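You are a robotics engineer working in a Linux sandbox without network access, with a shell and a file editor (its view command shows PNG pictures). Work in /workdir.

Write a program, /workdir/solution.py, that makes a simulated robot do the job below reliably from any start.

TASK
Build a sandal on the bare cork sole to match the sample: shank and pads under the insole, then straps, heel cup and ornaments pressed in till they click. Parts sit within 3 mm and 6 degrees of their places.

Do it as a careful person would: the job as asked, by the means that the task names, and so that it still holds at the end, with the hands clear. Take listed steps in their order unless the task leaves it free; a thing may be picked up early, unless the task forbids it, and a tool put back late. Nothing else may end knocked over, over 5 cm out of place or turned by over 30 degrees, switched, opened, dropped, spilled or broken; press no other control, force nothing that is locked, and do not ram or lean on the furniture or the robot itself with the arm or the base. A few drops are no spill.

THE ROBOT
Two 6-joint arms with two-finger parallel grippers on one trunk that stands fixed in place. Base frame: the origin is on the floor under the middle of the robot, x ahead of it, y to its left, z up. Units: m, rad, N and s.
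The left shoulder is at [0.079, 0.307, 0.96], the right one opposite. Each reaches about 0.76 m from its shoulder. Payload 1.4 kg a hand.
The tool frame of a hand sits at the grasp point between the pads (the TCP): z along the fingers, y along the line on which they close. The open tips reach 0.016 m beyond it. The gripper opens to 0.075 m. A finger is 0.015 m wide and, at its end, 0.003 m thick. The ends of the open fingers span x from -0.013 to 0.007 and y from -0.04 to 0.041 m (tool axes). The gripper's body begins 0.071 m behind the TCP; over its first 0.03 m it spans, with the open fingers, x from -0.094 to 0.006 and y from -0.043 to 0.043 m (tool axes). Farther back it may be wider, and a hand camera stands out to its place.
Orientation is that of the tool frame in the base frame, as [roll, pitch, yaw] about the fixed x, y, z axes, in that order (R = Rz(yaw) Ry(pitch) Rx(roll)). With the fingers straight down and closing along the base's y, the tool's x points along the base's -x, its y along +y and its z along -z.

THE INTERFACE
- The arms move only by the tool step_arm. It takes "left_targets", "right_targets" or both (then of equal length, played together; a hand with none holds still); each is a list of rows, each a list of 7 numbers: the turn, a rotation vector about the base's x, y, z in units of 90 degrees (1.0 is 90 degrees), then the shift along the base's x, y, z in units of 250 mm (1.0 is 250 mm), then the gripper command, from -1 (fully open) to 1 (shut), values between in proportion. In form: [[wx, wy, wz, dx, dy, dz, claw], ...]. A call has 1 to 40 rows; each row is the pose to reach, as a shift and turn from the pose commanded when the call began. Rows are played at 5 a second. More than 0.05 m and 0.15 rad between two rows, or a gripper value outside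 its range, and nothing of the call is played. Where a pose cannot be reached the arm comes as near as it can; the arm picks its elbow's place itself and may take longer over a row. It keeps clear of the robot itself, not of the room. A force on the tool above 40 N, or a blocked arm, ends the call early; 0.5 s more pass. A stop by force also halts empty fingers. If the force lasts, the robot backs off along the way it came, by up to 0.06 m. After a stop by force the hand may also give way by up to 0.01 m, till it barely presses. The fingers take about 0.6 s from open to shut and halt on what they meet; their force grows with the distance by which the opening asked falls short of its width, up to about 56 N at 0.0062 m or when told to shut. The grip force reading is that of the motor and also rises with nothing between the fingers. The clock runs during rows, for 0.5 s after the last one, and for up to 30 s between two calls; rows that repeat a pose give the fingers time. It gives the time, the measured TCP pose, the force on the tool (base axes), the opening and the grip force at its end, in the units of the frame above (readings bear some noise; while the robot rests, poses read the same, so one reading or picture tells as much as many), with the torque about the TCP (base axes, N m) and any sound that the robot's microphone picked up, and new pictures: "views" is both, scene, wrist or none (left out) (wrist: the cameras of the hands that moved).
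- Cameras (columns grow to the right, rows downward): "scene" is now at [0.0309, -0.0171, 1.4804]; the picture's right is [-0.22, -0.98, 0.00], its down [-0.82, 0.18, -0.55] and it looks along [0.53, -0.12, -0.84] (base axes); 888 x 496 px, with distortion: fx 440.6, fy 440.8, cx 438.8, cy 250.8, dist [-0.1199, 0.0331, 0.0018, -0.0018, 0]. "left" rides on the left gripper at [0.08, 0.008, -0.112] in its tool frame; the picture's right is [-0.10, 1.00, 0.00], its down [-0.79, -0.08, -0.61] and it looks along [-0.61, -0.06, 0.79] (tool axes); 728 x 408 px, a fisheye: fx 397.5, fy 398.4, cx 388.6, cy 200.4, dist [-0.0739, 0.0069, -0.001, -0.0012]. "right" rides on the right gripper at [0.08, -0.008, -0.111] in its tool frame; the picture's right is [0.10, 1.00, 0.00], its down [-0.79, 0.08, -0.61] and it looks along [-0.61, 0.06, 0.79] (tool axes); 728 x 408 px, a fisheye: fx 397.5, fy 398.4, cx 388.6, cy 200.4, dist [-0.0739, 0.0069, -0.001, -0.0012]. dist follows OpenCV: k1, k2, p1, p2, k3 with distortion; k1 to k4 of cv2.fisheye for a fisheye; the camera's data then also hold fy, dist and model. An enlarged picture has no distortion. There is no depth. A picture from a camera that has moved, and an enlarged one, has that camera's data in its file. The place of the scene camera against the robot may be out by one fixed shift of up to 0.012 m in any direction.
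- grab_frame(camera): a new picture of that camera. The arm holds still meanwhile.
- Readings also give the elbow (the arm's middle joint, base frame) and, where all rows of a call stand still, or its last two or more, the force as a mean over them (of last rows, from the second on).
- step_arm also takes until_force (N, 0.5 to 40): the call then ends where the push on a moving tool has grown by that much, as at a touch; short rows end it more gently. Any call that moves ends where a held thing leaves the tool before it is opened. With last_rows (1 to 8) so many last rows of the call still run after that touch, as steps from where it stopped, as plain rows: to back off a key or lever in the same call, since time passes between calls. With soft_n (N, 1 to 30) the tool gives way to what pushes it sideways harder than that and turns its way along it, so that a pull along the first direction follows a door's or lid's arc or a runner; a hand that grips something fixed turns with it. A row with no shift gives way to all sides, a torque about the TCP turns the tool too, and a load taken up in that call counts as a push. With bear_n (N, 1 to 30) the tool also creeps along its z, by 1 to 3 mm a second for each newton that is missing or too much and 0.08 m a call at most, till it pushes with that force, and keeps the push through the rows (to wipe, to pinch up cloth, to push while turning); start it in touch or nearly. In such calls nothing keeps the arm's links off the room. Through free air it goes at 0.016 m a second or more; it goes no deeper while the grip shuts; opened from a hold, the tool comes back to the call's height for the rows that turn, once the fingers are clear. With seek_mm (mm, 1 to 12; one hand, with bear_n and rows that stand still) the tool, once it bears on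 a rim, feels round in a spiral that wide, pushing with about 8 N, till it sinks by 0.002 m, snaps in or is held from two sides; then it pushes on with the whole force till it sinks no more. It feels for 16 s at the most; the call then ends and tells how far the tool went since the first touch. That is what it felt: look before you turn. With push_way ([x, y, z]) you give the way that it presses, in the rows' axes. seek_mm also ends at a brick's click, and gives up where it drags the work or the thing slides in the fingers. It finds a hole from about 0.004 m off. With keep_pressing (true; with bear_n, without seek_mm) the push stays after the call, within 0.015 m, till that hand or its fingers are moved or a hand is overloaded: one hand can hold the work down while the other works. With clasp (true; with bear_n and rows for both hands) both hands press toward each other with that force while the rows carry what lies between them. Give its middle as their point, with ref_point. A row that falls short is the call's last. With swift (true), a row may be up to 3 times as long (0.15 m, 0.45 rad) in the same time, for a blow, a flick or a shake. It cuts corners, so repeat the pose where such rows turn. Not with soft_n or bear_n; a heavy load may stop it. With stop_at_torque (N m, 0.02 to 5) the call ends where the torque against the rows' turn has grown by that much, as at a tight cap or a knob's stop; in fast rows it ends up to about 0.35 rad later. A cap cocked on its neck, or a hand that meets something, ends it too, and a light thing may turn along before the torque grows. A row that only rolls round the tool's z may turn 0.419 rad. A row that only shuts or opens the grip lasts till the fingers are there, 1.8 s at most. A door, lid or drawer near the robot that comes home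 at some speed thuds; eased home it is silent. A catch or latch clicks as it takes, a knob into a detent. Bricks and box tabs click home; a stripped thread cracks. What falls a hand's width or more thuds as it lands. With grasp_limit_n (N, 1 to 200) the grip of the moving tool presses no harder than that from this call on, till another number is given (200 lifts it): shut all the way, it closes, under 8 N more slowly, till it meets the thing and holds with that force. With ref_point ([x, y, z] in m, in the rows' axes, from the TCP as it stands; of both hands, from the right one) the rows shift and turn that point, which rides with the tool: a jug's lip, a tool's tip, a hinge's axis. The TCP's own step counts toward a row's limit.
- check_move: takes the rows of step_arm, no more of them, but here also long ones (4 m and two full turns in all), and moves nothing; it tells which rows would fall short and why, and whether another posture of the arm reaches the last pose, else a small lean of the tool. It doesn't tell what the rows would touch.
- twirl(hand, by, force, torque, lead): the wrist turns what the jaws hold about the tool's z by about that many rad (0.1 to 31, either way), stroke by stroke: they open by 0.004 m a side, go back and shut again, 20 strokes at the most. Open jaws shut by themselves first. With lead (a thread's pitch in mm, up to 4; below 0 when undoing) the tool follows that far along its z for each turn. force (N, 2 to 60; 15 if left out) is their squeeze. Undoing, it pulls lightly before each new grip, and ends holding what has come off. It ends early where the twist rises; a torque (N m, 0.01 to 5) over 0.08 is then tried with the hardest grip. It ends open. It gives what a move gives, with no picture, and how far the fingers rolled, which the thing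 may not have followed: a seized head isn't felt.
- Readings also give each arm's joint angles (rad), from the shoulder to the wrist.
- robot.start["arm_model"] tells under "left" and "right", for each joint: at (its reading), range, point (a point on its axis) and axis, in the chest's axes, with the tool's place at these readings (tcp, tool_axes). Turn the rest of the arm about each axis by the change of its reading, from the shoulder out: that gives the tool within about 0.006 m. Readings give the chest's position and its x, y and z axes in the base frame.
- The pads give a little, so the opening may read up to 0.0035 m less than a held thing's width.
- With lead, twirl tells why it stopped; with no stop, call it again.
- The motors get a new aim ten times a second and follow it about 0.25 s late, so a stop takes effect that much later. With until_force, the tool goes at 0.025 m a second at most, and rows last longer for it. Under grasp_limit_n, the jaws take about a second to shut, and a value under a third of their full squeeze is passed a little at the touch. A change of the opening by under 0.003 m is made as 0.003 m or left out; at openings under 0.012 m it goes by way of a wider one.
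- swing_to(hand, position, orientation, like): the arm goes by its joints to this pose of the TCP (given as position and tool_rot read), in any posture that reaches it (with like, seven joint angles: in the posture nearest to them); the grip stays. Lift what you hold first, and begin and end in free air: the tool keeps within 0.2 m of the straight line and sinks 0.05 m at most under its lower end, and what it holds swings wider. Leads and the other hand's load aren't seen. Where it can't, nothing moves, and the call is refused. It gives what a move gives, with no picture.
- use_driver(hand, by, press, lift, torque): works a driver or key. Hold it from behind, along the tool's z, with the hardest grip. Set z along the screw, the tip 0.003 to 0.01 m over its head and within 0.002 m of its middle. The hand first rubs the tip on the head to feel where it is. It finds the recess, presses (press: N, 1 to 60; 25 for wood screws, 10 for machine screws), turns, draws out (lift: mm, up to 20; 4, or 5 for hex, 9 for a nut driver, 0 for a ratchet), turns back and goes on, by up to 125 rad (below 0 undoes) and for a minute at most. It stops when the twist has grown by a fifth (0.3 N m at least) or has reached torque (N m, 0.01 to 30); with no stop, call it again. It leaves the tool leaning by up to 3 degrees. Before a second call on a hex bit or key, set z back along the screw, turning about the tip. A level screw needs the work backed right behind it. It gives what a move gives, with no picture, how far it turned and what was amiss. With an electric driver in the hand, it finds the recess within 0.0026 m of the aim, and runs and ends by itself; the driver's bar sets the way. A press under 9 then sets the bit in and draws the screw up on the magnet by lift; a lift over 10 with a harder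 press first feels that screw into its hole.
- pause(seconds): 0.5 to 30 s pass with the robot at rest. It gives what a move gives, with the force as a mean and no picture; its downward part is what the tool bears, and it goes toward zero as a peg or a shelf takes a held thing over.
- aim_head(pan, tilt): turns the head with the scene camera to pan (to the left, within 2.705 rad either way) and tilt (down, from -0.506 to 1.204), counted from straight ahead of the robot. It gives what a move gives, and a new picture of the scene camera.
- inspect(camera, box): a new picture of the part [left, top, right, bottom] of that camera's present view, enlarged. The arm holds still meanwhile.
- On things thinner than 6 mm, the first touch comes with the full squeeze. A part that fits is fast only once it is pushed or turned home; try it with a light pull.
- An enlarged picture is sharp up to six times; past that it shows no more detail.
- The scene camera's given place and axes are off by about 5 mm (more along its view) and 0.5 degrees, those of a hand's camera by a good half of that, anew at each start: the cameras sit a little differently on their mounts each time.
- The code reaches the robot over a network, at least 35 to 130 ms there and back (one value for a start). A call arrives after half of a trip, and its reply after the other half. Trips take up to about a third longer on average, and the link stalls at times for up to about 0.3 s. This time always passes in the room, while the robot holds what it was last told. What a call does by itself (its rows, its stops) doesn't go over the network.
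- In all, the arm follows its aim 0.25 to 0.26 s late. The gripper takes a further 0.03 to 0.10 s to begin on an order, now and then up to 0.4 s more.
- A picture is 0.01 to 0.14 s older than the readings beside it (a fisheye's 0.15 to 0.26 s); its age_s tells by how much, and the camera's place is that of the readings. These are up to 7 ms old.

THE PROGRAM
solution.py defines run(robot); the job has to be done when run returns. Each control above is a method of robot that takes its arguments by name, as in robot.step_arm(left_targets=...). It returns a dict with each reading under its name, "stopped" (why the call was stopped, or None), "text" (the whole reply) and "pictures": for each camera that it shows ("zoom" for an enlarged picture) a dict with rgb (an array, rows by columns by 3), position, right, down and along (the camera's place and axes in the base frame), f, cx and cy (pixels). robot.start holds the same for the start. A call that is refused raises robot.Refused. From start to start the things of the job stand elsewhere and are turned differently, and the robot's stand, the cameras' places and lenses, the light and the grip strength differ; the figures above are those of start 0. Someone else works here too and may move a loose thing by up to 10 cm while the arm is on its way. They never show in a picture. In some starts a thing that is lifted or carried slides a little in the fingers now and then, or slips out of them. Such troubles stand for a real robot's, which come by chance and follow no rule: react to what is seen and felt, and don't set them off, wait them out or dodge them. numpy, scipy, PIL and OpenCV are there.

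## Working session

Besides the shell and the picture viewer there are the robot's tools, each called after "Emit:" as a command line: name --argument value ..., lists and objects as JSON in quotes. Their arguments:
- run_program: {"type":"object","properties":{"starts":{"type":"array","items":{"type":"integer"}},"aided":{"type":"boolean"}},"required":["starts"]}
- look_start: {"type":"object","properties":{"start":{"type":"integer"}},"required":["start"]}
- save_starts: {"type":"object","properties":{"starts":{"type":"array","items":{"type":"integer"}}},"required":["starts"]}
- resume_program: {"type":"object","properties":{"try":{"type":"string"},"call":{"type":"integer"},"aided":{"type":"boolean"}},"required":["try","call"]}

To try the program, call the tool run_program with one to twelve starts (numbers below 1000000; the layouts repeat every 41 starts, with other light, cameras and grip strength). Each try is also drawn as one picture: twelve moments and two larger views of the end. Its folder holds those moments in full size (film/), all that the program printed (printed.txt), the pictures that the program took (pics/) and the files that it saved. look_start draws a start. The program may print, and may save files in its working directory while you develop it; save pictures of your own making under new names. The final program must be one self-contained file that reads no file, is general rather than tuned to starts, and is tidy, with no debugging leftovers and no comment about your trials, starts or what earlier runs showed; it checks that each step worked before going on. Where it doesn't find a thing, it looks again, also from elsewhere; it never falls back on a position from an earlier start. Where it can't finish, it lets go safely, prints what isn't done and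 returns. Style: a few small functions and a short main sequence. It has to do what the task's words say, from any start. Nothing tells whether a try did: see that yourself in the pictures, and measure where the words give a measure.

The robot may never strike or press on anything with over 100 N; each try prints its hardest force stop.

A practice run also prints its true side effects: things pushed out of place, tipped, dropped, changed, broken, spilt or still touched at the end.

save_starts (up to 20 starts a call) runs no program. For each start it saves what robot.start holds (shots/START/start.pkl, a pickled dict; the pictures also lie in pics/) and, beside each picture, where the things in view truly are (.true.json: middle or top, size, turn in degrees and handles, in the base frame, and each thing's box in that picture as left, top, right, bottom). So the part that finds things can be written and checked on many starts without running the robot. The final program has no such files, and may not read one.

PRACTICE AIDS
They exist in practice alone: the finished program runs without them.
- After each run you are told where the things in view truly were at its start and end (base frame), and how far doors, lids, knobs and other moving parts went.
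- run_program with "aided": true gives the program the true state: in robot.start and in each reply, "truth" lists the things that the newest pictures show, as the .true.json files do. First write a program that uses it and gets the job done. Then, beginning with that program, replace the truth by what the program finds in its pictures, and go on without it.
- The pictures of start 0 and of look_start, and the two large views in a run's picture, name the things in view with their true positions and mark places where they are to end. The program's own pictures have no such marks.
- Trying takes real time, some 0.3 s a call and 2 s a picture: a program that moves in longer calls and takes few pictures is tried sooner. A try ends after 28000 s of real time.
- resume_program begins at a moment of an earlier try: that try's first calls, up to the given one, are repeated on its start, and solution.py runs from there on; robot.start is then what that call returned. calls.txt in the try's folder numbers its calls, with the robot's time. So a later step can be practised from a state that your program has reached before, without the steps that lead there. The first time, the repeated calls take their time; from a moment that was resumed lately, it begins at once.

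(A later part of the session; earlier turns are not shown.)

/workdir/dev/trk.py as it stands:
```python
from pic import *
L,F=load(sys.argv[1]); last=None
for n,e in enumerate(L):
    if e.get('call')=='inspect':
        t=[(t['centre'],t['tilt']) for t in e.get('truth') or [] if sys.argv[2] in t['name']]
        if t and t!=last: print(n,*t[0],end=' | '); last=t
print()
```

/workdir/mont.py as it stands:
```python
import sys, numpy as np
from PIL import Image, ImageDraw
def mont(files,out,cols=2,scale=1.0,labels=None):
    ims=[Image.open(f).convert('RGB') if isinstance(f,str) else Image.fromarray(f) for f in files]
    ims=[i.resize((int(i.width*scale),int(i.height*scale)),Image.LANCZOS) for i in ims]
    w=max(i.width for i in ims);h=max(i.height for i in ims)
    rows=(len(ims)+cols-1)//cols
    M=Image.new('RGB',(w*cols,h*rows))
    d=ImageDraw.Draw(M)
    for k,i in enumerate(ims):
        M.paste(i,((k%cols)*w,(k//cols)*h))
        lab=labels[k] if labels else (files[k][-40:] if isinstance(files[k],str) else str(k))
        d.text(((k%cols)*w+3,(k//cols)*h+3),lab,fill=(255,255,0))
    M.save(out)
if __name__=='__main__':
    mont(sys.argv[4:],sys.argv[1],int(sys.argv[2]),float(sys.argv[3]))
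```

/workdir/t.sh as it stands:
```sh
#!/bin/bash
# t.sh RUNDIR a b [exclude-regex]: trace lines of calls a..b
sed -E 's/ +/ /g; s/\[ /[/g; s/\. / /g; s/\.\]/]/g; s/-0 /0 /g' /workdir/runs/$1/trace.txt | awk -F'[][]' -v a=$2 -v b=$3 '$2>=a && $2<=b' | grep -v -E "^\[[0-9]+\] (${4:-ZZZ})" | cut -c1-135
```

```bash
cd /workdir && cat src/30_vision.py src/40_find.py
```

```text
# ---------------------------------------------------------------- seeing

def tone(rgb):
    """Brightness, redness and yellowness, such that light and colour cast only add to them."""
    r, g, b = np.moveaxis(np.log(np.asarray(rgb, np.float32) + 6), -1, 0)
    return np.stack([0.35 * (r + g + b) / 3, 1.3 * (r - g), 0.9 * (g - b)], -1).astype(np.float32)


def sample(image, pixels):
    x, y = np.moveaxis(pixels.astype(np.float32), -1, 0)
    return cv2.remap(image, x, y, cv2.INTER_LINEAR, borderMode=cv2.BORDER_REPLICATE)


def raw_pixels(lens, points):
    """Where points in a camera's frame show in its distorted picture."""
    r = np.linalg.norm(points[:, :2], axis=1, keepdims=True) + 1e-9
    out = np.arctan2(r, points[:, 2:]) if lens["model"] == "fisheye" else r / points[:, 2:]
    return lens["f"] * out * (1 + lens["dist"][0] * out ** 2 + lens["dist"][1] * out ** 4) * points[:, :2] / r + [lens["cx"], lens["cy"]]


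class Picture:
    """A picture without distortion and its camera's pose in some frame."""

    def __init__(self, shot, T=None):
        self.T = pose(np.c_[shot["right"], shot["down"], shot["along"]], shot["position"]) if T is None else T
        self.f, self.centre = shot["f"], np.array([shot["cx"], shot["cy"]]) - 0.5
        self.rgb = np.asarray(shot["rgb"])
        self.size = np.array(self.rgb.shape[1::-1])
        self.blurs = {}

    def placed(self, T):
        other = copy.copy(self)
        other.T, other.blurs = T, {}
        return other

    def scale(self, point):
        """Pixels to a metre at this point."""
        return self.f / ((point - self.T[:3, 3]) @ self.T[:3, 2])

    def tones(self, blur):
        if blur not in self.blurs:
            self.blurs[blur] = tone(cv2.GaussianBlur(self.rgb.astype(np.float32), (0, 0), blur))
        return self.blurs[blur]

    def pixels(self, points):
        local = (points - self.T[:3, 3]) @ self.T[:3, :3]
        return local[..., :2] / np.maximum(local[..., 2:], 1e-3) * self.f + self.centre

    def shows(self, points, margin=0):
        pixels = self.pixels(points)
        return ((pixels > margin) & (pixels < self.size - margin)).all(-1)

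    def read(self, pixels, blur):
        return sample(self.tones(blur), pixels)


class Outline:
    """Points on the visible edges of a solid, with the change of tone to be expected across each."""

    def __init__(self, picture, solid, T, others=(), count=400):
        view = inv(picture.T)
        local = view @ T
        front = ((inv(local)[:3, 3] - solid.anchor) * solid.normal).sum(1) > 0
        a, b = front[solid.sides.T]
        edges = np.flatnonzero((a != b) | (a & solid.sharp))
        ends = picture.pixels(apply(T, solid.ends[edges]))
        along = ends[:, 1] - ends[:, 0]
        shown = ((ends.max(1) > 0) & (ends.min(1) < picture.size)).all(1)
        run = np.r_[0, np.cumsum(np.minimum(np.linalg.norm(along, axis=1), 1000) * shown + 1e-9)]
        at = (np.arange(count) + (0.5 + 0.618 * np.arange(count)) % 1) / count * run[-1]
        k = np.maximum(np.searchsorted(run, at) - 1, 0)
        edge, part = edges[k], (at - run[k]) / (run[k + 1] - run[k])
        points = solid.ends[edge, 0] + part[:, None] * (solid.ends[edge, 1] - solid.ends[edge, 0])
        depth, pixels = apply(local, points)[:, 2], picture.pixels(apply(T, points))
        normal = unit(along[k])[:, ::-1] * [1, -1]
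        rays = (np.r_[pixels - 0.05 * normal, pixels + 0.05 * normal] - picture.centre) / picture.f
        z, face = solid.hit(local, rays)
        own = face >= 0
        material = np.where(own, solid.material[face], TABLE)
        for other, place in others:
            z2, face2 = other.hit(view @ place, rays)
            nearer = z2 < z
            z[nearer], material[nearer], own[nearer] = z2[nearer], other.material[face2[nearer]], False
        z, own, material, face = (v.reshape(2, -1) for v in (z, own, material, face))
        on = own & ((np.abs(z - depth) < 0.6 * MM) | (face[..., None] == solid.sides[edge]).any(-1))
        smooth = on.all(0) & (material[0] == material[1]) & (solid.normal[face].prod(0).sum(1) > 0.8)
        keep = on.any(0) & (on | (z > depth - 0.6 * MM)).all(0) & ~smooth & picture.shows(apply(T, points), 3) & (depth > 0.02)
        self.edge, self.part, self.points, self.normal = edge[keep], part[keep], points[keep], normal[keep]
        self.pixels, self.material, self.on = pixels[keep], material[:, keep], on[:, keep]
        self.change = TONES[self.material[1]] - TONES[self.material[0]]
        self.plain = np.linalg.norm(self.change, axis=1) < 0.05
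        self.change[self.plain] = [0.1, 0, 0]
        self.spacing = run[-1] / count

    def strength(self, step):
        """How well steps of tone, one set for each point, agree with those expected: 0 to 1."""
        shape = (-1,) + (1,) * (step.ndim - 2)
        size = np.linalg.norm(self.change, axis=1).reshape(shape)
        seen = np.einsum("n...k,nk->n...", step, unit(self.change).astype(np.float32))
        seen = np.where(self.plain.reshape(shape), np.abs(step[..., 0]), seen)
        return np.maximum(seen, 0) / (np.abs(seen) + 0.25 * size + 0.03)

    def measure(self, picture, reach):
        """Offset of the best edge within reach (pixels) along each point's normal, and its strength."""
        blur = 0.8 if reach < 10 else 1.5
        stride = max(0.5, reach / 16)
        s = np.arange(-reach, reach + 0.01, stride)
        line = self.pixels[:, None] + s[:, None] * self.normal[:, None]
        n, t = self.normal[:, None], self.normal[:, None, ::-1] * [1, -1]
        step = sum(picture.read(line + 1.3 * blur * n + k * t, blur) - picture.read(line - 1.3 * blur * n + k * t, blur)
                   for k in (-1.5, 0, 1.5)) / 3
        power = self.strength(step)
        peak = (power[:, 1:-1] >= power[:, :-2]) & (power[:, 1:-1] > power[:, 2:])
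        best = np.argmax(peak * power[:, 1:-1] * (1 - 0.35 * (s[1:-1] / reach) ** 2), axis=1)
        rows = np.arange(len(best))
        a, b, c = (power[rows, best + i] for i in range(3))
        offset = s[best + 1] + stride * np.clip(0.5 * (a - c) / np.minimum(a - 2 * b + c, -1e-6), -1, 1)
        return offset, b * peak[rows, best]


def slopes(picture, outline, T):
    """Pixels by which each outline point moves along its normal for a nudge of the pose T."""
    world = apply(T, outline.points)
    local = (world - picture.T[:3, 3]) @ picture.T[:3, :3]
    n = outline.normal
    g = np.c_[n, -(n * local[:, :2]).sum(1) / local[:, 2]] * (picture.f / local[:, 2:]) @ picture.T[:3, :3].T
    return np.c_[g, np.cross(world - T[:3, 3], g)]


def slide(picture, outline, reach):
    """The shift in the picture, up to reach pixels, at which the outline fits best, and how well."""
    stride = max(1.5, reach / 20)
    s = np.arange(-reach, reach + 0.01, stride)
    grid = np.stack(np.meshgrid(s, s), -1).reshape(-1, 2)
    blur = round(0.7 * stride * 2) / 2
    at, n = outline.pixels[:, None] + grid, 1.5 * blur * outline.normal[:, None]
    power = outline.strength(picture.read(at + n, blur) - picture.read(at - n, blur))
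    weight = np.where(outline.plain, 0.3, 1.0)
    score = weight @ power / weight.sum() * (1 - 0.1 * (grid ** 2).sum(1) / reach ** 2)
    return grid[score.argmax()], score.max()


def swung(picture, solid, T, reach, others=()):
    """The pose T, swung about the camera by up to reach metres to where the solid's outline fits best."""
    outline = Outline(picture, solid, T, others, 250)
    if len(outline.points) < 15:
        return T
    eye, middle = picture.T[:3, 3], apply(T, outline.points).mean(0)
    step = picture.T[:3, :2] @ slide(picture, outline, reach * picture.scale(middle))[0] / picture.scale(middle)
    R = Rotation.align_vectors([middle + step - eye], [middle - eye])[0].as_matrix()
    return pose(R, eye - R @ eye) @ T


def belief(T, pivot, spread):
    """Information on the pose T, from spreads of its shift and turn along and about the axes of a pivot."""
    back, arm = pivot[:3, :3].T, pivot[:3, 3] - T[:3, 3]
    A = np.block([[back, back @ np.cross(np.eye(3), arm).T], [0 * back, back]]) / np.array(spread)[:, None]
    return A.T @ A


class Fit:
    """The pose of a solid that best explains the edges in some pictures, given a guess and its spread."""

    def __init__(self, views, solid, guess, spread, reaches=(16, 8, 4, 3), start=None, count=500):
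        self.T = guess if start is None else start
        prior = np.diag(1 / np.square(spread)) if np.ndim(spread) == 1 else spread
        self.quality, self.info, self.seen = 0.0, prior, 0
        for reach in reaches:
            outlines = [(p, Outline(p, solid, self.T, others, count)) for p, others in views]
            outlines = [(p, o) for p, o in outlines if len(o.points)]
            if sum(len(o.points) for _, o in outlines) < 15:
                self.quality = 0.0
                return
            J = np.concatenate([slopes(p, o, self.T) for p, o in outlines])
            offset, power = np.concatenate([o.measure(p, reach) for p, o in outlines], axis=1)
            plain = np.concatenate([o.plain for _, o in outlines])
            density = np.concatenate([np.full(len(o.points), min(1, o.spacing / 12)) for _, o in outlines])
            trust = np.clip(power / 0.6, 0, 1) ** 2 * np.where(plain, 0.3, 1) * density
            d, pull = np.zeros(6), gap(guess, self.T)
            for scale in reach * np.geomspace(0.6, 0.2, 6):
                w = trust / (1 + ((offset - J @ d) / scale) ** 2) ** 2 / (0.7 * scale) ** 2
                self.info = J.T @ (w[:, None] * J) + prior
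                d = np.linalg.solve(self.info, J.T @ (w * offset) + prior @ pull)
            self.T = nudged(self.T, d)
            good = (np.abs(offset - J @ d) < reach / 2) & (power > 0.3)
            self.quality, self.seen = np.average(good, weights=np.where(plain, 0.1, 1)), len(good)


# ---------------------------------------------------------------- finding things on the table

TABLE_Z, TABLE_SIZE = 0.74, np.array([0.42, 1.2])
TILTS = {**dict.fromkeys(PADS, (0, 90)), **dict.fromkeys(ARCHES, (90, 0, 180)), "heel cup": (90, 0, -148),
         "small stud": (0, 43, 90, 140, 180), "large stud": (0, 32, 90, 180), "buckle": (0, 90, 180)}
SUPPORTS = {"shank": ("block", 0.012), "insole": ("rest", 0.014), "buckle": ("stand", 0.018)}
STUDS = ("small stud", "large stud")
ROUND = ("heel pad", *STUDS)
SEARCH_ORDER = (("sole",), ("sample",), ("insole", "buckle", "shank", *PADS), ("stand",), ("sign",),
                ("heel cup", *ARCHES), ("large stud", "small stud"))
REVERSIBLE = ("shank", "forefoot pad", "buckle", *ARCHES)
PROPS = [np.eye(3), *turn(0, [-0.45, 0.45]), *turn(1, [-0.45, 0.45])]


def lying(name, tilt, x=0.0, y=0.0, yaw=0.0, level=0.0, prop=PROPS[0]):
    """Pose of a thing that rests, tilted by so many degrees and perhaps propped up, with its middle over (x, y)."""
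    solid, R = SOLIDS[name], prop @ turn(0, np.radians(tilt))
    base = np.r_[(R @ solid.middle)[:2], (solid.points @ R[2]).min()]
    return pose(turn(2, yaw), [x, y, TABLE_Z + level]) @ pose(R, -base)


def middle_of(name, T):
    return apply(T, SOLIDS[name].middle[None])[..., 0, :]


def top_of(name, T):
    """The middle of a part's upper face."""
    points = SOLIDS[name].skin[0]
    return (T @ shift(0, 0, points[np.hypot(*points.T[:2]) < 0.003, 2].max()))[:3, 3]


def lowest(name, T):
    """Height of a thing's lowest point over the table."""
    return apply(T, SOLIDS[name].points)[:, 2].min() - TABLE_Z


def tilt_of(T):
    return np.degrees(np.arccos(np.clip(T[2, 2], -1, 1)))


def settled(name, T):
    """The resting pose that is nearest to T."""
    x, y, _ = middle_of(name, T)
    tilt = -tilt_of(T) if name == "heel cup" and T[2, 1] < 0 else tilt_of(T)
    tilt = min(TILTS.get(name, (0,)), key=lambda t: abs(t - tilt))
    yaw = np.arctan2(T[0, 2], -T[1, 2]) if 0 < tilt < 180 else np.arctan2(T[1, 0], T[0, 0])
    return lying(name, tilt, x, y, yaw, min(levels_of(name), key=lambda level: abs(level - lowest(name, T))))


def afloat(name, T):
    """The pose T, raised if it seems to be sunk into the table."""
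    return raised(T, max(0, -lowest(name, T)))


def perched(name, T):
    """Whether a part lies on or against another thing."""
    rest = settled(name, T)
    heights = np.sort(apply(np.array([afloat(name, T), rest]), SOLIDS[name].points)[..., 2])
    return name in SEATS and (np.abs(heights[0] - heights[1]).max() > 0.007 or abs(tilt_of(T) - tilt_of(rest)) > 12)


def unseated(name, T, seat_pose):
    """The farthest that a point of the part lies from its place; a round part may be turned."""
    off = gap(T, seat_pose) * [1, 1, 1, 1, 1, name not in ROUND]
    return np.linalg.norm(off[:3] + np.cross(off[3:], SOLIDS[name].points @ T[:3, :3].T), axis=1).max()


def twins_of(name):
    """Turns that leave a part looking the same."""
    count = 24 if name in ROUND else 2 if name in REVERSIBLE else 1
    return pose(turn(2, np.arange(count) * 2 * np.pi / count))


def levels_of(name):
    return (SUPPORTS[name][1], 0.0) if name in SUPPORTS else (0.0,)


def yaws_of(name, tilt, step):
    if name == "sign" or name in ROUND and tilt % 180 == 0:
        return np.zeros(1)
    return np.arange(0, np.pi if name in REVERSIBLE and tilt % 180 == 0 else 2 * np.pi, np.radians(step))


def top_view(shots, size=0.0006):
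    """One picture, looking straight down, from several that were taken from the same place."""
    first = Picture(shots[0])
    eye, R = first.T[:3, 3], np.array([[0, -1, 0], [-1, 0, 0], [0, 0, -1.0]])
    f, centre = (eye[2] - TABLE_Z) / size, (np.array([0.9, 0.92]) - eye[1::-1]) / size
    rgb = np.zeros((int(0.82 / size), int(1.7 / size), 3), np.uint8)
    back = np.linalg.inv([[f, 0, centre[0] - 0.5], [0, f, centre[1] - 0.5], [0, 0, 1]])
    for p in map(Picture, shots):
        warp = np.array([[p.f, 0, p.centre[0]], [0, p.f, p.centre[1]], [0, 0, 1]]) @ p.T[:3, :3].T @ R @ back
        cv2.warpPerspective(p.rgb, warp, rgb.shape[1::-1], rgb, cv2.INTER_LINEAR | cv2.WARP_INVERSE_MAP,
                            cv2.BORDER_TRANSPARENT)
    return Picture({"rgb": rgb, "f": f, "cx": centre[0], "cy": centre[1]}, pose(R, eye))


def ground(picture, pixels, height=TABLE_Z):
    """Where the rays of these pixels come down to that height."""
    rays = np.concatenate([(pixels - picture.centre) / picture.f, np.ones(pixels.shape[:-1] + (1,))], -1)
    rays = rays @ picture.T[:3, :3].T
    return picture.T[:3, 3] + rays * (height - picture.T[2, 3]) / np.minimum(rays[..., 2:], -1e-3)


def find_table(view):
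    """Near right and far left corner of the table's top."""
    step = 0.004
    grid = np.stack(np.meshgrid(np.arange(0.1, 0.92, step), np.arange(-0.9, 1.0, step), [TABLE_Z], indexing="ij"), -1)[:, :, 0]
    tones = view.read(view.pixels(grid), 1.5)
    central = (np.abs(grid[..., 0] - 0.48) < 0.1) & (np.abs(grid[..., 1]) < 0.4)
    off = np.linalg.norm((tones - np.median(tones[central], axis=0)) * [0.2, 1, 1], axis=-1)
    deep, wide = np.rint(TABLE_SIZE / step).astype(int)
    weights = np.repeat([-4, 0, 1, 4], [8, 3, deep - 8, 8])[:, None] * np.ones(wide)
    sums = cv2.matchTemplate(np.exp(-(off / 0.06) ** 2).astype(np.float32), weights.astype(np.float32), cv2.TM_CCORR)
    row, column = np.unravel_index(sums.argmax(), sums.shape)
    light = np.median(tones[:, column:column + wide, 0], axis=1)
    near_far = np.clip(row + 11 + deep + np.arange(-4, 12), 0, len(light) - 1)
    shadow = near_far[(light - ndimage.median_filter(light, 7))[near_far].argmin()]
    corner = np.array([grid[shadow, 0, 0] - step - TABLE_SIZE[0], grid[0, column, 1]])
    return np.array([corner, corner + TABLE_SIZE])


class Finder:
    """Finds resting things in one picture by their colours, and checks them by their edges."""

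    def __init__(self, picture, table, known=()):
        self.picture, self.others, self.close = picture, [], bool(known)
        self.shrink = max(1, round(0.0012 * picture.f / (picture.T[2, 3] - TABLE_Z)))
        tones = picture.tones(0.8)[::self.shrink, ::self.shrink]
        spots = ground(picture, np.indices(tones.shape[1::-1]).T * self.shrink)[..., :2]
        self.on_table = ((spots > table[0]) & (spots < table[1])).all(-1)
        self.open = ((spots > table[0]) & (spots < table[1] + [0.07, 0.02])).all(-1)
        self.shown, self.level = np.full(self.open.shape, TABLE, np.uint8), np.zeros(self.open.shape)
        for solid, T in known:
            self.explain(solid, T)
        self.tones, self.unlike = tones - np.median(tones[self.on_table & self.open], axis=0), {}
        if self.close:
            near = {m: ndimage.binary_dilation(self.shown == m, iterations=3) for m in np.unique(self.shown)}
            expected = np.any([where & ((self.match(m) > 0.55) | (m == FINGER)) for m, where in near.items()], 0)
            self.open |= ndimage.binary_dilation(self.shown != TABLE, iterations=2) & ~expected

    def match(self, material):
        """How much each pixel is like this material: 1 if alike, 0 if no more so than the table."""
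        if material not in self.unlike:
            weights = np.array([0.6 if material in (BLACK, CARD) else 0.25, 1, 1], np.float32)
            apart = np.linalg.norm(TONES[material] * weights) if material not in (TABLE, MIRROR) else np.float32(1e-6)
            self.unlike[material] = np.linalg.norm((self.tones - TONES[material]) * weights, axis=-1) / apart
        return np.clip(1.3 * (1 - self.unlike[material]), 0, 1)

    def pattern(self, solid, T, cells=26):
        """Pixels of a grid over the solid and the material that each shows, and pixels all round it."""
        pixels = self.picture.pixels(apply(T, solid.points))
        pitch = np.ptp(pixels, axis=0).prod() ** 0.5 / cells
        grid = np.stack(np.meshgrid(*map(np.arange, pixels.min(0) - 3 * pitch, pixels.max(0) + 3 * pitch, [pitch] * 2)), -1)
        rays = (grid.reshape(-1, 2) - self.picture.centre) / self.picture.f
        face = solid.hit(inv(self.picture.T) @ T, rays)[1].reshape(grid.shape[:2])
        ring = ndimage.binary_dilation(face >= 0, iterations=3) & ~ndimage.binary_dilation(face >= 0)
        return grid[face >= 0] / self.shrink, solid.material[face[face >= 0]], grid[ring] / self.shrink

    def poses_at(self, name, peak):
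        """Poses in which a thing may lie at this place in the picture."""
        level = self.level[tuple(slice(max(0, i - 6), i + 7) for i in peak)].max() * self.close
        tilts = TILTS.get(name, (0,))[:None if self.close else 1 + (name in UPPERS)]
        floors = [level] if level else levels_of(name)[:1 + self.close]
        props = PROPS if level and name in SEATS and name not in STUDS else PROPS[:1]
        for tilt, floor, prop in itertools.product(tilts, floors, props):
            x, y, _ = ground(self.picture, peak[::-1] * self.shrink, middle_of(name, lying(name, tilt, level=floor, prop=prop))[2])
            yield from (lying(name, tilt, x, y, yaw, floor, prop) for yaw in yaws_of(name, tilt, 12))

    def guesses(self, name, solid):
        """Likely poses of a thing, by colour alone, each with its score."""
        centre = ground(self.picture, np.argwhere(self.on_table).mean(0)[::-1] * self.shrink)
        shares = np.bincount(self.pattern(solid, lying(name, 0, *centre[:2]))[1])
        radius = solid.radius * self.picture.f / (self.picture.T[2, 3] - TABLE_Z) / self.shrink
        maps = {m: cv2.GaussianBlur(self.match(m) * self.open, (0, 0), radius / 25) for m in np.unique(solid.material)}
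        own = np.max([maps[m] for m in np.flatnonzero(shares > 0.15 * shares.sum())], axis=0)
        heat = cv2.GaussianBlur(own * self.on_table, (0, 0), radius / 2.5)
        peaks = np.argwhere((heat == ndimage.maximum_filter(heat, int(radius) + 1)) & (heat > 0.03))
        steps = np.linspace(-0.6, 0.6, 17) * radius
        shifts = np.stack(np.meshgrid(steps, steps), -1).reshape(-1, 1, 2)
        for peak in sorted(peaks, key=lambda p: -heat[tuple(p)])[:3 if self.close else 5]:
            for T in self.poses_at(name, peak):
                inside, materials, ring = self.pattern(solid, T)
                score = sum(sample(maps[m], inside[materials == m] + shifts).sum(1) for m in np.unique(materials))
                score = (score - 0.7 * sample(own, ring + shifts).sum(1)) / len(inside)
                middle = middle_of(name, T)
                spot = ground(self.picture, (peak[::-1] + shifts[score.argmax(), 0]) * self.shrink, middle[2])
                yield score.max(), shift(spot - middle) @ T

    def check(self, name, solid, guess):
        height, lean = (0.01, 0.2) if perched(name, guess) else (0.002, 0.01)
        prior = belief(guess, shift(middle_of(name, guess)), [0.01, 0.01, height, lean, lean, 0.2])
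        reaches = (12, 8, 5, 5 if self.close and name in STUDS else 3)
        return Fit([(self.picture, self.others)], solid, guess, prior, reaches, count=250)

    def find(self, name, solid):
        """A score from 0 to 1 and the best pose for a thing."""
        guesses = sorted(self.guesses(name, solid), key=lambda guess: -guess[0])[:12 if self.close else 5]
        fits = [(min(1, score / 0.5), self.check(name, solid, T)) for score, T in guesses]
        return max(((share * fit.quality * (fit.seen > 60), fit.T) for share, fit in fits), key=lambda f: f[0], default=(0, None))

    def search(self, solids, last):
        """Poses of those things that the picture shows: first those that are where they were, then the large and plain."""
        fits = {name: self.check(name, solid, last[name]) for name, solid in solids.items() if name in last}
        poses = {name: fit.T for name, fit in fits.items() if fit.quality > 0.65}
        for name, T in poses.items():
            self.explain(solids[name], T)
        for group in SEARCH_ORDER:
            found = {name: self.find(name, solids[name]) for name in group if name in solids and name not in poses}
            while found and max(score for score, _ in found.values()) > (0.58 if self.close else 0.4):
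                name = max(found, key=lambda n: found[n][0])
                poses[name] = found.pop(name)[1]
                self.explain(solids[name], poses[name])
                for other, (_, T) in found.items():
                    if T is not None and np.linalg.norm(middle_of(other, T) - middle_of(name, poses[name])) < 0.05:
                        found[other] = self.find(other, solids[other])
            for name in set(found) & set(last) - set(SEATS):
                self.explain(solids[name], last[name])
        return poses

    def explain(self, solid, T):
        """Leaves the pixels of a thing that was found out of further searches, and notes what they should show."""
        self.others.append((solid, T))
        points, materials = apply(T, solid.skin[0]), solid.skin[1]
        order = np.argsort(-points @ self.picture.T[:3, 2])
        order = order[self.picture.shows(points[order], self.shrink)]
        where = tuple(np.rint(self.picture.pixels(points[order]) / self.shrink).astype(int).T[::-1])
        self.shown[where], self.level[where] = materials[order], (points[order, 2] - TABLE_Z) * (materials[order] != FINGER)
        self.open &= cv2.dilate(self.shown, np.ones((4, 4), np.uint8)) == TABLE
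```

```bash
cd /workdir && ./t.sh 063_start58 0 130 "aim|calibration|sole|held" | head -50; ls runs/063_start58/pics | head -40 | tr '\n' ' '
```

```text
[59] residuals [0.9 0.6 0.9 0.3 0.8 0.5]
[59] CHECKPOINT calibrated t 115.5 wall 136
[62] buckle r q 0.78 n 365 [-7.3 2.3 -3.3 0.1 0.2 0 ]
[62] stand r q 0.97 n 407 [-5.7 0.3 1.8 0.1 1.1 0.1]
[62] sign r q 0.83 n 285 [-4.1 -0.8 -0.9 0.1 0.8 0.7]
[62] toe strap r q 0.95 n 157 [-4.2 0.6 0.1 0 0 0.8]
[62] small stud r q 0.02 n 36 [-3.3 -1 0 0 0 0 ]
[62] scan [47.9 -16.2 74 ] {}
[64] buckle r q 0.00 n 0 [0 0 0 0 0 0]
[64] stand r q 0.93 n 260 [1.2 0.9 -5.3 -1.1 -0.1 -0.7]
[64] wide strap r q 0.81 n 92 [-4 2.5 0 -0.1 0.1 1.3]
[64] heel cup r q 0.85 n 352 [-6.1 1.8 -3.8 -0.9 -0.2 0 ]
[64] scan [47.9 -34.6 74 ] {}
[66] stand r q 0.99 n 83 [-2.7 -0.1 -0.1 0 0 0.8]
[66] wide strap r q 0.94 n 322 [-5.6 1 1.6 -0.5 0.6 0.6]
[66] instep strap r q 0.88 n 435 [-5.6 -0.7 0.7 0.2 0.2 1.7]
[66] toe strap r q 0.88 n 378 [-2.1 -0.2 -1 0.2 0.2 -1 ]
[66] large stud r q 0.00 n 0 [0 0 0 0 0 0]
[66] small stud r q 0.98 n 381 [-7.5 0.6 -0.9 0 0 0 ]
[66] scan [27.9 -16.2 74 ] {}
[69] sample r q 0.86 n 207 [-0.9 0.5 0.5 -0.5 -0.1 -0.1]
[69] sign r q 0.51 n 335 [7.9 1.1 -1.8 -0.3 -1.9 0.2]
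[69] toe strap r q 0.88 n 365 [2.9 1 -0.8 -0.2 0.4 0.1]
[69] large stud r q 0.00 n 0 [0 0 0 0 0 0]
[69] small stud r q 0.89 n 377 [3.3 1 -0.7 0 0 -0.1]
[69] scan [47.9 2.2 74 ] {}
[72] wide strap r q 0.82 n 346 [-3.2 2.3 -0.5 -0.4 1 -0.2]
[72] instep strap r q 0.86 n 399 [-3.2 4.6 1 -0.1 0.5 -2 ]
[72] scan [27.9 -34.6 74 ] {}
[76] toe strap l q 0.96 n 454 [0.5 -2.3 0.4 -1.2 0 -0.2]
[76] large stud l q 0.97 n 419 [-3.4 -1.7 0.7 -0.1 -0.1 0.1]
[76] small stud l q 0.00 n 0 [0 0 0 0 0 0]
[76] scan [27.9 2.2 74 ] {}
[78] sample l q 0.89 n 176 [1.6 -2 -1.3 -0.1 0.2 0 ]
[78] scan [47.9 20.6 74 ] {}
[80] insole l q 0.97 n 488 [-1.3 0.4 1.4 -0.7 0.1 -0.2]
[80] scan [27.9 20.6 74 ] {}
[82] insole l q 0.94 n 380 [2.9 4 0.3 0.1 1 0.2]
[82] forefoot pad l q 0.93 n 497 [-3.5 -0.7 -0.9 0 -0.1 -0.9]
[82] shank l q 0.88 n 450 [-2.8 -1.9 -1.4 0 0 0.1]
[82] scan [47.9 39 74 ] {}
[85] insole l q 0.86 n 490 [-4.2 -1.3 3 0 0 -0.3]
[85] shank l q 0.95 n 442 [-3.4 -2.1 -2.2 0 0 -0.5]
[85] scan [27.9 39 74 ] {}
[87] shank l q 0.65 n 272 [3.8 2.7 -0.8 0 -0.2 -0.5]
[87] scan [47.9 57.4 74 ] {}
[90] insole l q 0.92 n 291 [-1.5 1.6 2.4 0.3 0 -0.4]
[90] shank l q 0.99 n 441 [-5.2 -0.3 1 0 0.1 0.4]
[90] scan [27.9 57.4 74 ] {}
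[92] shank l q 1.00 n 500 [3.6 -1.2 -1.5 1.2 0.4 0 ]
000_left.json 000_left.png 000_right.json 000_right.png 000_scene.json 000_scene.png 006_scene.json 006_scene.png 007_zoom.json 007_zoom.png 008_zoom.json 008_zoom.png 009_zoom.json 009_zoom.png 010_zoom.json 010_zoom.png 011_zoom.json 011_zoom.png 012_zoom.json 012_zoom.png 013_zoom.json 013_zoom.png 014_zoom.json 014_zoom.png 015_zoom.json 015_zoom.png 018_zoom.json 018_zoom.png 022_zoom.json 022_zoom.png 026_zoom.json 026_zoom.png 030_zoom.json 030_zoom.png 032_zoom.json 032_zoom.png 035_zoom.json 035_zoom.png 042_zoom.json 042_zoom.png 
```

```bash
cd /workdir && ./t.sh 063_start50 200 303 "aim|calibration" | head -70
```

```text
[200] hold insole l q 0.96 n 693 [0 0 -0.2 0.1 -0.3 0.1]
[200] sole l q 0.80 n 291 [-0.5 -0.6 0 -0.2 0.2 -0.1]
[202] hold insole l q 0.94 n 684 [0 -0.1 0.1 -0.1 0.3 0 ]
[202] sole l q 0.91 n 187 [1 2.3 0.5 0.7 -0.6 0.4]
[204] hold insole l q 0.96 n 688 [-0.1 0.1 0 0.2 -0.2 0 ]
[204] sole l q 0.70 n 289 [-0.9 -2.1 -0.2 -0.6 0.2 -0.4]
[206] hold insole l q 0.97 n 694 [0 0 0 -0.1 -0.2 0 ]
[206] sole l q 0.78 n 260 [0.4 1.1 -0.4 0 0.2 0.2]
[208] hold insole l q 0.97 n 684 [0.1 0 -0.1 -0.1 0 0 ]
[208] sole l q 0.94 n 275 [0.1 -0.3 0.3 0.3 -0.3 0 ]
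[210] sole l q 0.93 n 253 [0.1 0.2 0.2 0.4 -0.3 0.1]
[210] down [0.6 -0.5 0.1 -0.9 0.7 -0.1] TRUE [1 -1 5] yaw 0.0 tilt 1
[214] sole l q 0.71 n 600 [0.4 1 -0.7 -0.1 0 0.1]
[214] part insole l q 0.92 n 469 [0.3 -1.3 2.5 -0.4 -1.4 0.7]
[214] unseated 3.743280668216604
[218] stroke 0.8 [1.3 3.4 -1.8]
[219] stroke 1.3 [1.1 4 -2.2]
[223] sole l q 0.70 n 505 [0.3 0.3 0.5 0.1 -0.1 0 ]
[223] home 0.7397694524495677
[223] part insole l q 0.96 n 346 [0.3 -1.8 2.9 -0.5 -1.5 0.7]
[223] unseated 4.323417032289755
[227] stroke 0.8 [0.9 3.2 -1.7]
[228] stroke 1.3 [1.1 3.6 -1.9]
[229] stroke 1.7 [1.1 4 -2 ]
[230] stroke 2.1 [0.7 4.4 -2.1]
[234] sole l q 0.70 n 488 [0 -0.3 -0.4 -0.1 -0.2 0 ]
[234] home 0.7399827039492649
[234] part insole l q 0.94 n 351 [0.1 -1.8 3 -0.5 -1.3 0.7]
[234] unseated 4.246088668416426
[238] stroke 0.8 [0.7 1.7 -1.1]
[239] stroke 1.3 [0.5 2.4 -1.3]
[240] stroke 1.7 [0.8 2.4 -1.3]
[241] stroke 2.1 [0 3.5 -1.7]
[245] sole l q 0.74 n 499 [-0.2 -0.1 0.2 0 0.3 0 ]
[245] part insole l q 0.92 n 356 [-0.1 -0.9 2.5 -0.4 -1 0.6]
[245] unseated 3.1743421047375118
[249] stroke 0.8 [0.6 1.8 -1.1]
[250] stroke 1.3 [0.8 2.3 -1.3]
[251] stroke 1.7 [0.8 2.7 -1.5]
[252] stroke 2.1 [0.7 3 -1.7]
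[256] sole l q 0.75 n 474 [-0.5 -0.3 0 -0.1 0.1 -0.1]
[256] part insole l q 0.91 n 360 [0 -0.6 2.5 -0.4 -1 0.6]
[256] unseated 3.2074274233085593
[260] stroke 0.8 [0.9 2.3 -1.6]
[261] stroke 1.3 [0.4 3.7 -1.9]
[265] sole l q 0.73 n 513 [0.2 -0.3 -0.1 0 -0.1 0 ]
[265] part insole l q 0.92 n 356 [-0.1 -0.5 2.5 -0.3 -0.8 0.6]
[265] unseated 2.8761151561922205
[269] stroke 0.8 [0.6 1.9 -1 ]
[270] stroke 1.3 [0.4 2.4 -1.4]
[274] sole l q 0.73 n 512 [0.3 0.8 0.1 0 0 0.1]
[274] part insole l q 0.93 n 354 [-0.1 -0.6 2.5 -0.3 -0.8 0.5]
[274] unseated 2.754945599325964
[278] stroke 0.8 [0.6 2.6 -1.5]
[281] TROUBLE the insole does not sit right
[286] sole r q 0.57 n 346 [0.1 2.2 1.8 0.4 0.2 0.2]
[286] sample r q 0.83 n 115 [-1.5 2 -0.9 0.3 0 0.2]
[286] toe strap r q 0.85 n 420 [-2.8 0.4 0.7 0.5 0.1 0.9]
[286] heel cup r q 0.00 n 0 [0 0 0 0 0 0]
[286] large stud r q 0.00 n 0 [0 0 0 0 0 0]
[286] scan [53.5 3.2 74 ] {'insole': array([535., 34., 776])}
[291] insole l q 0.61 n 435 [-0.5 -2.4 1.2 14.8 -8.8 1.7]
[291] sole l q 0.86 n 169 [-0.1 0.6 -0.1 -0.1 0.5 -0.1]
[291] toe strap l q 0.83 n 209 [0.3 -1 -2.3 0.4 -0.1 -0.7]
[294] insole l q 0.66 n 231 [1.9 2.7 -8.8 -22 2.2 -4.4]
[297] insole l q 0.83 n 81 [-7.4 4.2 0 1.9 14.3 2.2]
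[299] insole l q 0.96 n 101 [4.2 -8 -2.9 5.1 4.4 -1.9]
[301] insole l q 0.87 n 311 [2.9 -1 -0.7 0.4 -19 0.3]
[303] insole l q 0.89 n 35 [3.1 4.6 -0.1 1.6 0.6 -0.7]
[303] TROUBLE the hand does not get to the insole
```

```bash
cd /workdir && R=runs/063_start50; python3 mont.py v/m.png 2 0.9 $R/f0214_part_insole.jpg $R/f0274_part_insole.jpg $R/f0214_sole.jpg $R/f0274_sole.jpg; ./t.sh 063_start54 180 283 "aim|calibration|stroke|hold" | grep -E "down|part|unseat|home" | head -30; (cd dev; python3 trk.py 063_start50 "leather insole" | tail -12)
```

```text
[182] home 0.6366245694603904
[182] part forefoot pad l q 0.90 n 412 [-2.1 0.1 3.1 -0.1 1.6 0.2]
[182] unseated 1.3306001585149736
[206] down [0.4 -0.3 0.7 0.3 0.6 0.1] TRUE [2 -2 6] yaw 0.0 tilt 1
[210] home 0.3091272485009993
[210] part insole l q 0.95 n 472 [4 -2.1 3.6 -0.9 -3.8 0.8]
[210] unseated 8.226512432255769
[222] home 0.8426763110307415
[222] part insole l q 0.98 n 350 [0.4 -0.1 2.8 -1.2 -0.8 0.9]
[222] unseated 5.201079589777317
[234] part insole l q 0.86 n 351 [0.3 0.6 1.8 -0.5 0.8 0.7]
[234] unseated 2.9690094549718173
[243] part insole l q 0.85 n 342 [0.3 0.7 1.7 -0.5 0.9 0.7]
[243] unseated 2.866494793865702
[252] home 0.8482738613286914
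[252] part insole l q 0.97 n 357 [0.4 0.4 2.9 -1.1 -1.1 0.8]
[252] unseated 5.05784151632829
[263] part insole l q 0.85 n 351 [0.1 0.9 1.8 -0.6 0.7 0.5]
[263] unseated 2.785375231500665
[275] part insole l q 0.86 n 357 [0.1 0.8 1.8 -0.5 0.7 0.5]
[275] unseated 2.702302758507525
7 [0.409, 0.303, 0.756] 0 | 179 [0.41, 0.305, 0.78] 1 | 181 [0.532, 0.034, 0.794] 1 | 183 [0.533, 0.032, 0.782] 0 | 185 [0.534, 0.034, 0.785] 1 | 187 [0.534, 0.035, 0.786] 2 | 189 [0.531, 0.032, 0.784] 1 | 191 [0.536, 0.032, 0.788] 1 | 193 [0.535, 0.034, 0.786] 1 | 195 [0.535, 0.034, 0.784] 1 | 197 [0.534, 0.033, 0.781] 1 | 200 [0.535, 0.034, 0.786] 1 | 202 [0.533, 0.032, 0.786] 1 | 204 [0.535, 0.035, 0.786] 1 | 206 [0.535, 0.032, 0.788] 2 | 208 [0.534, 0.033, 0.782] 0 | 210 [0.533, 0.033, 0.781] 1 | 214 [0.533, 0.031, 0.775] 1 | 245 [0.532, 0.032, 0.775] 1 | 274 [0.532, 0.033, 0.775] 1 | 335 [0.534, 0.033, 0.773] 0 | 381 [0.535, 0.033, 0.773] 0 | 
```

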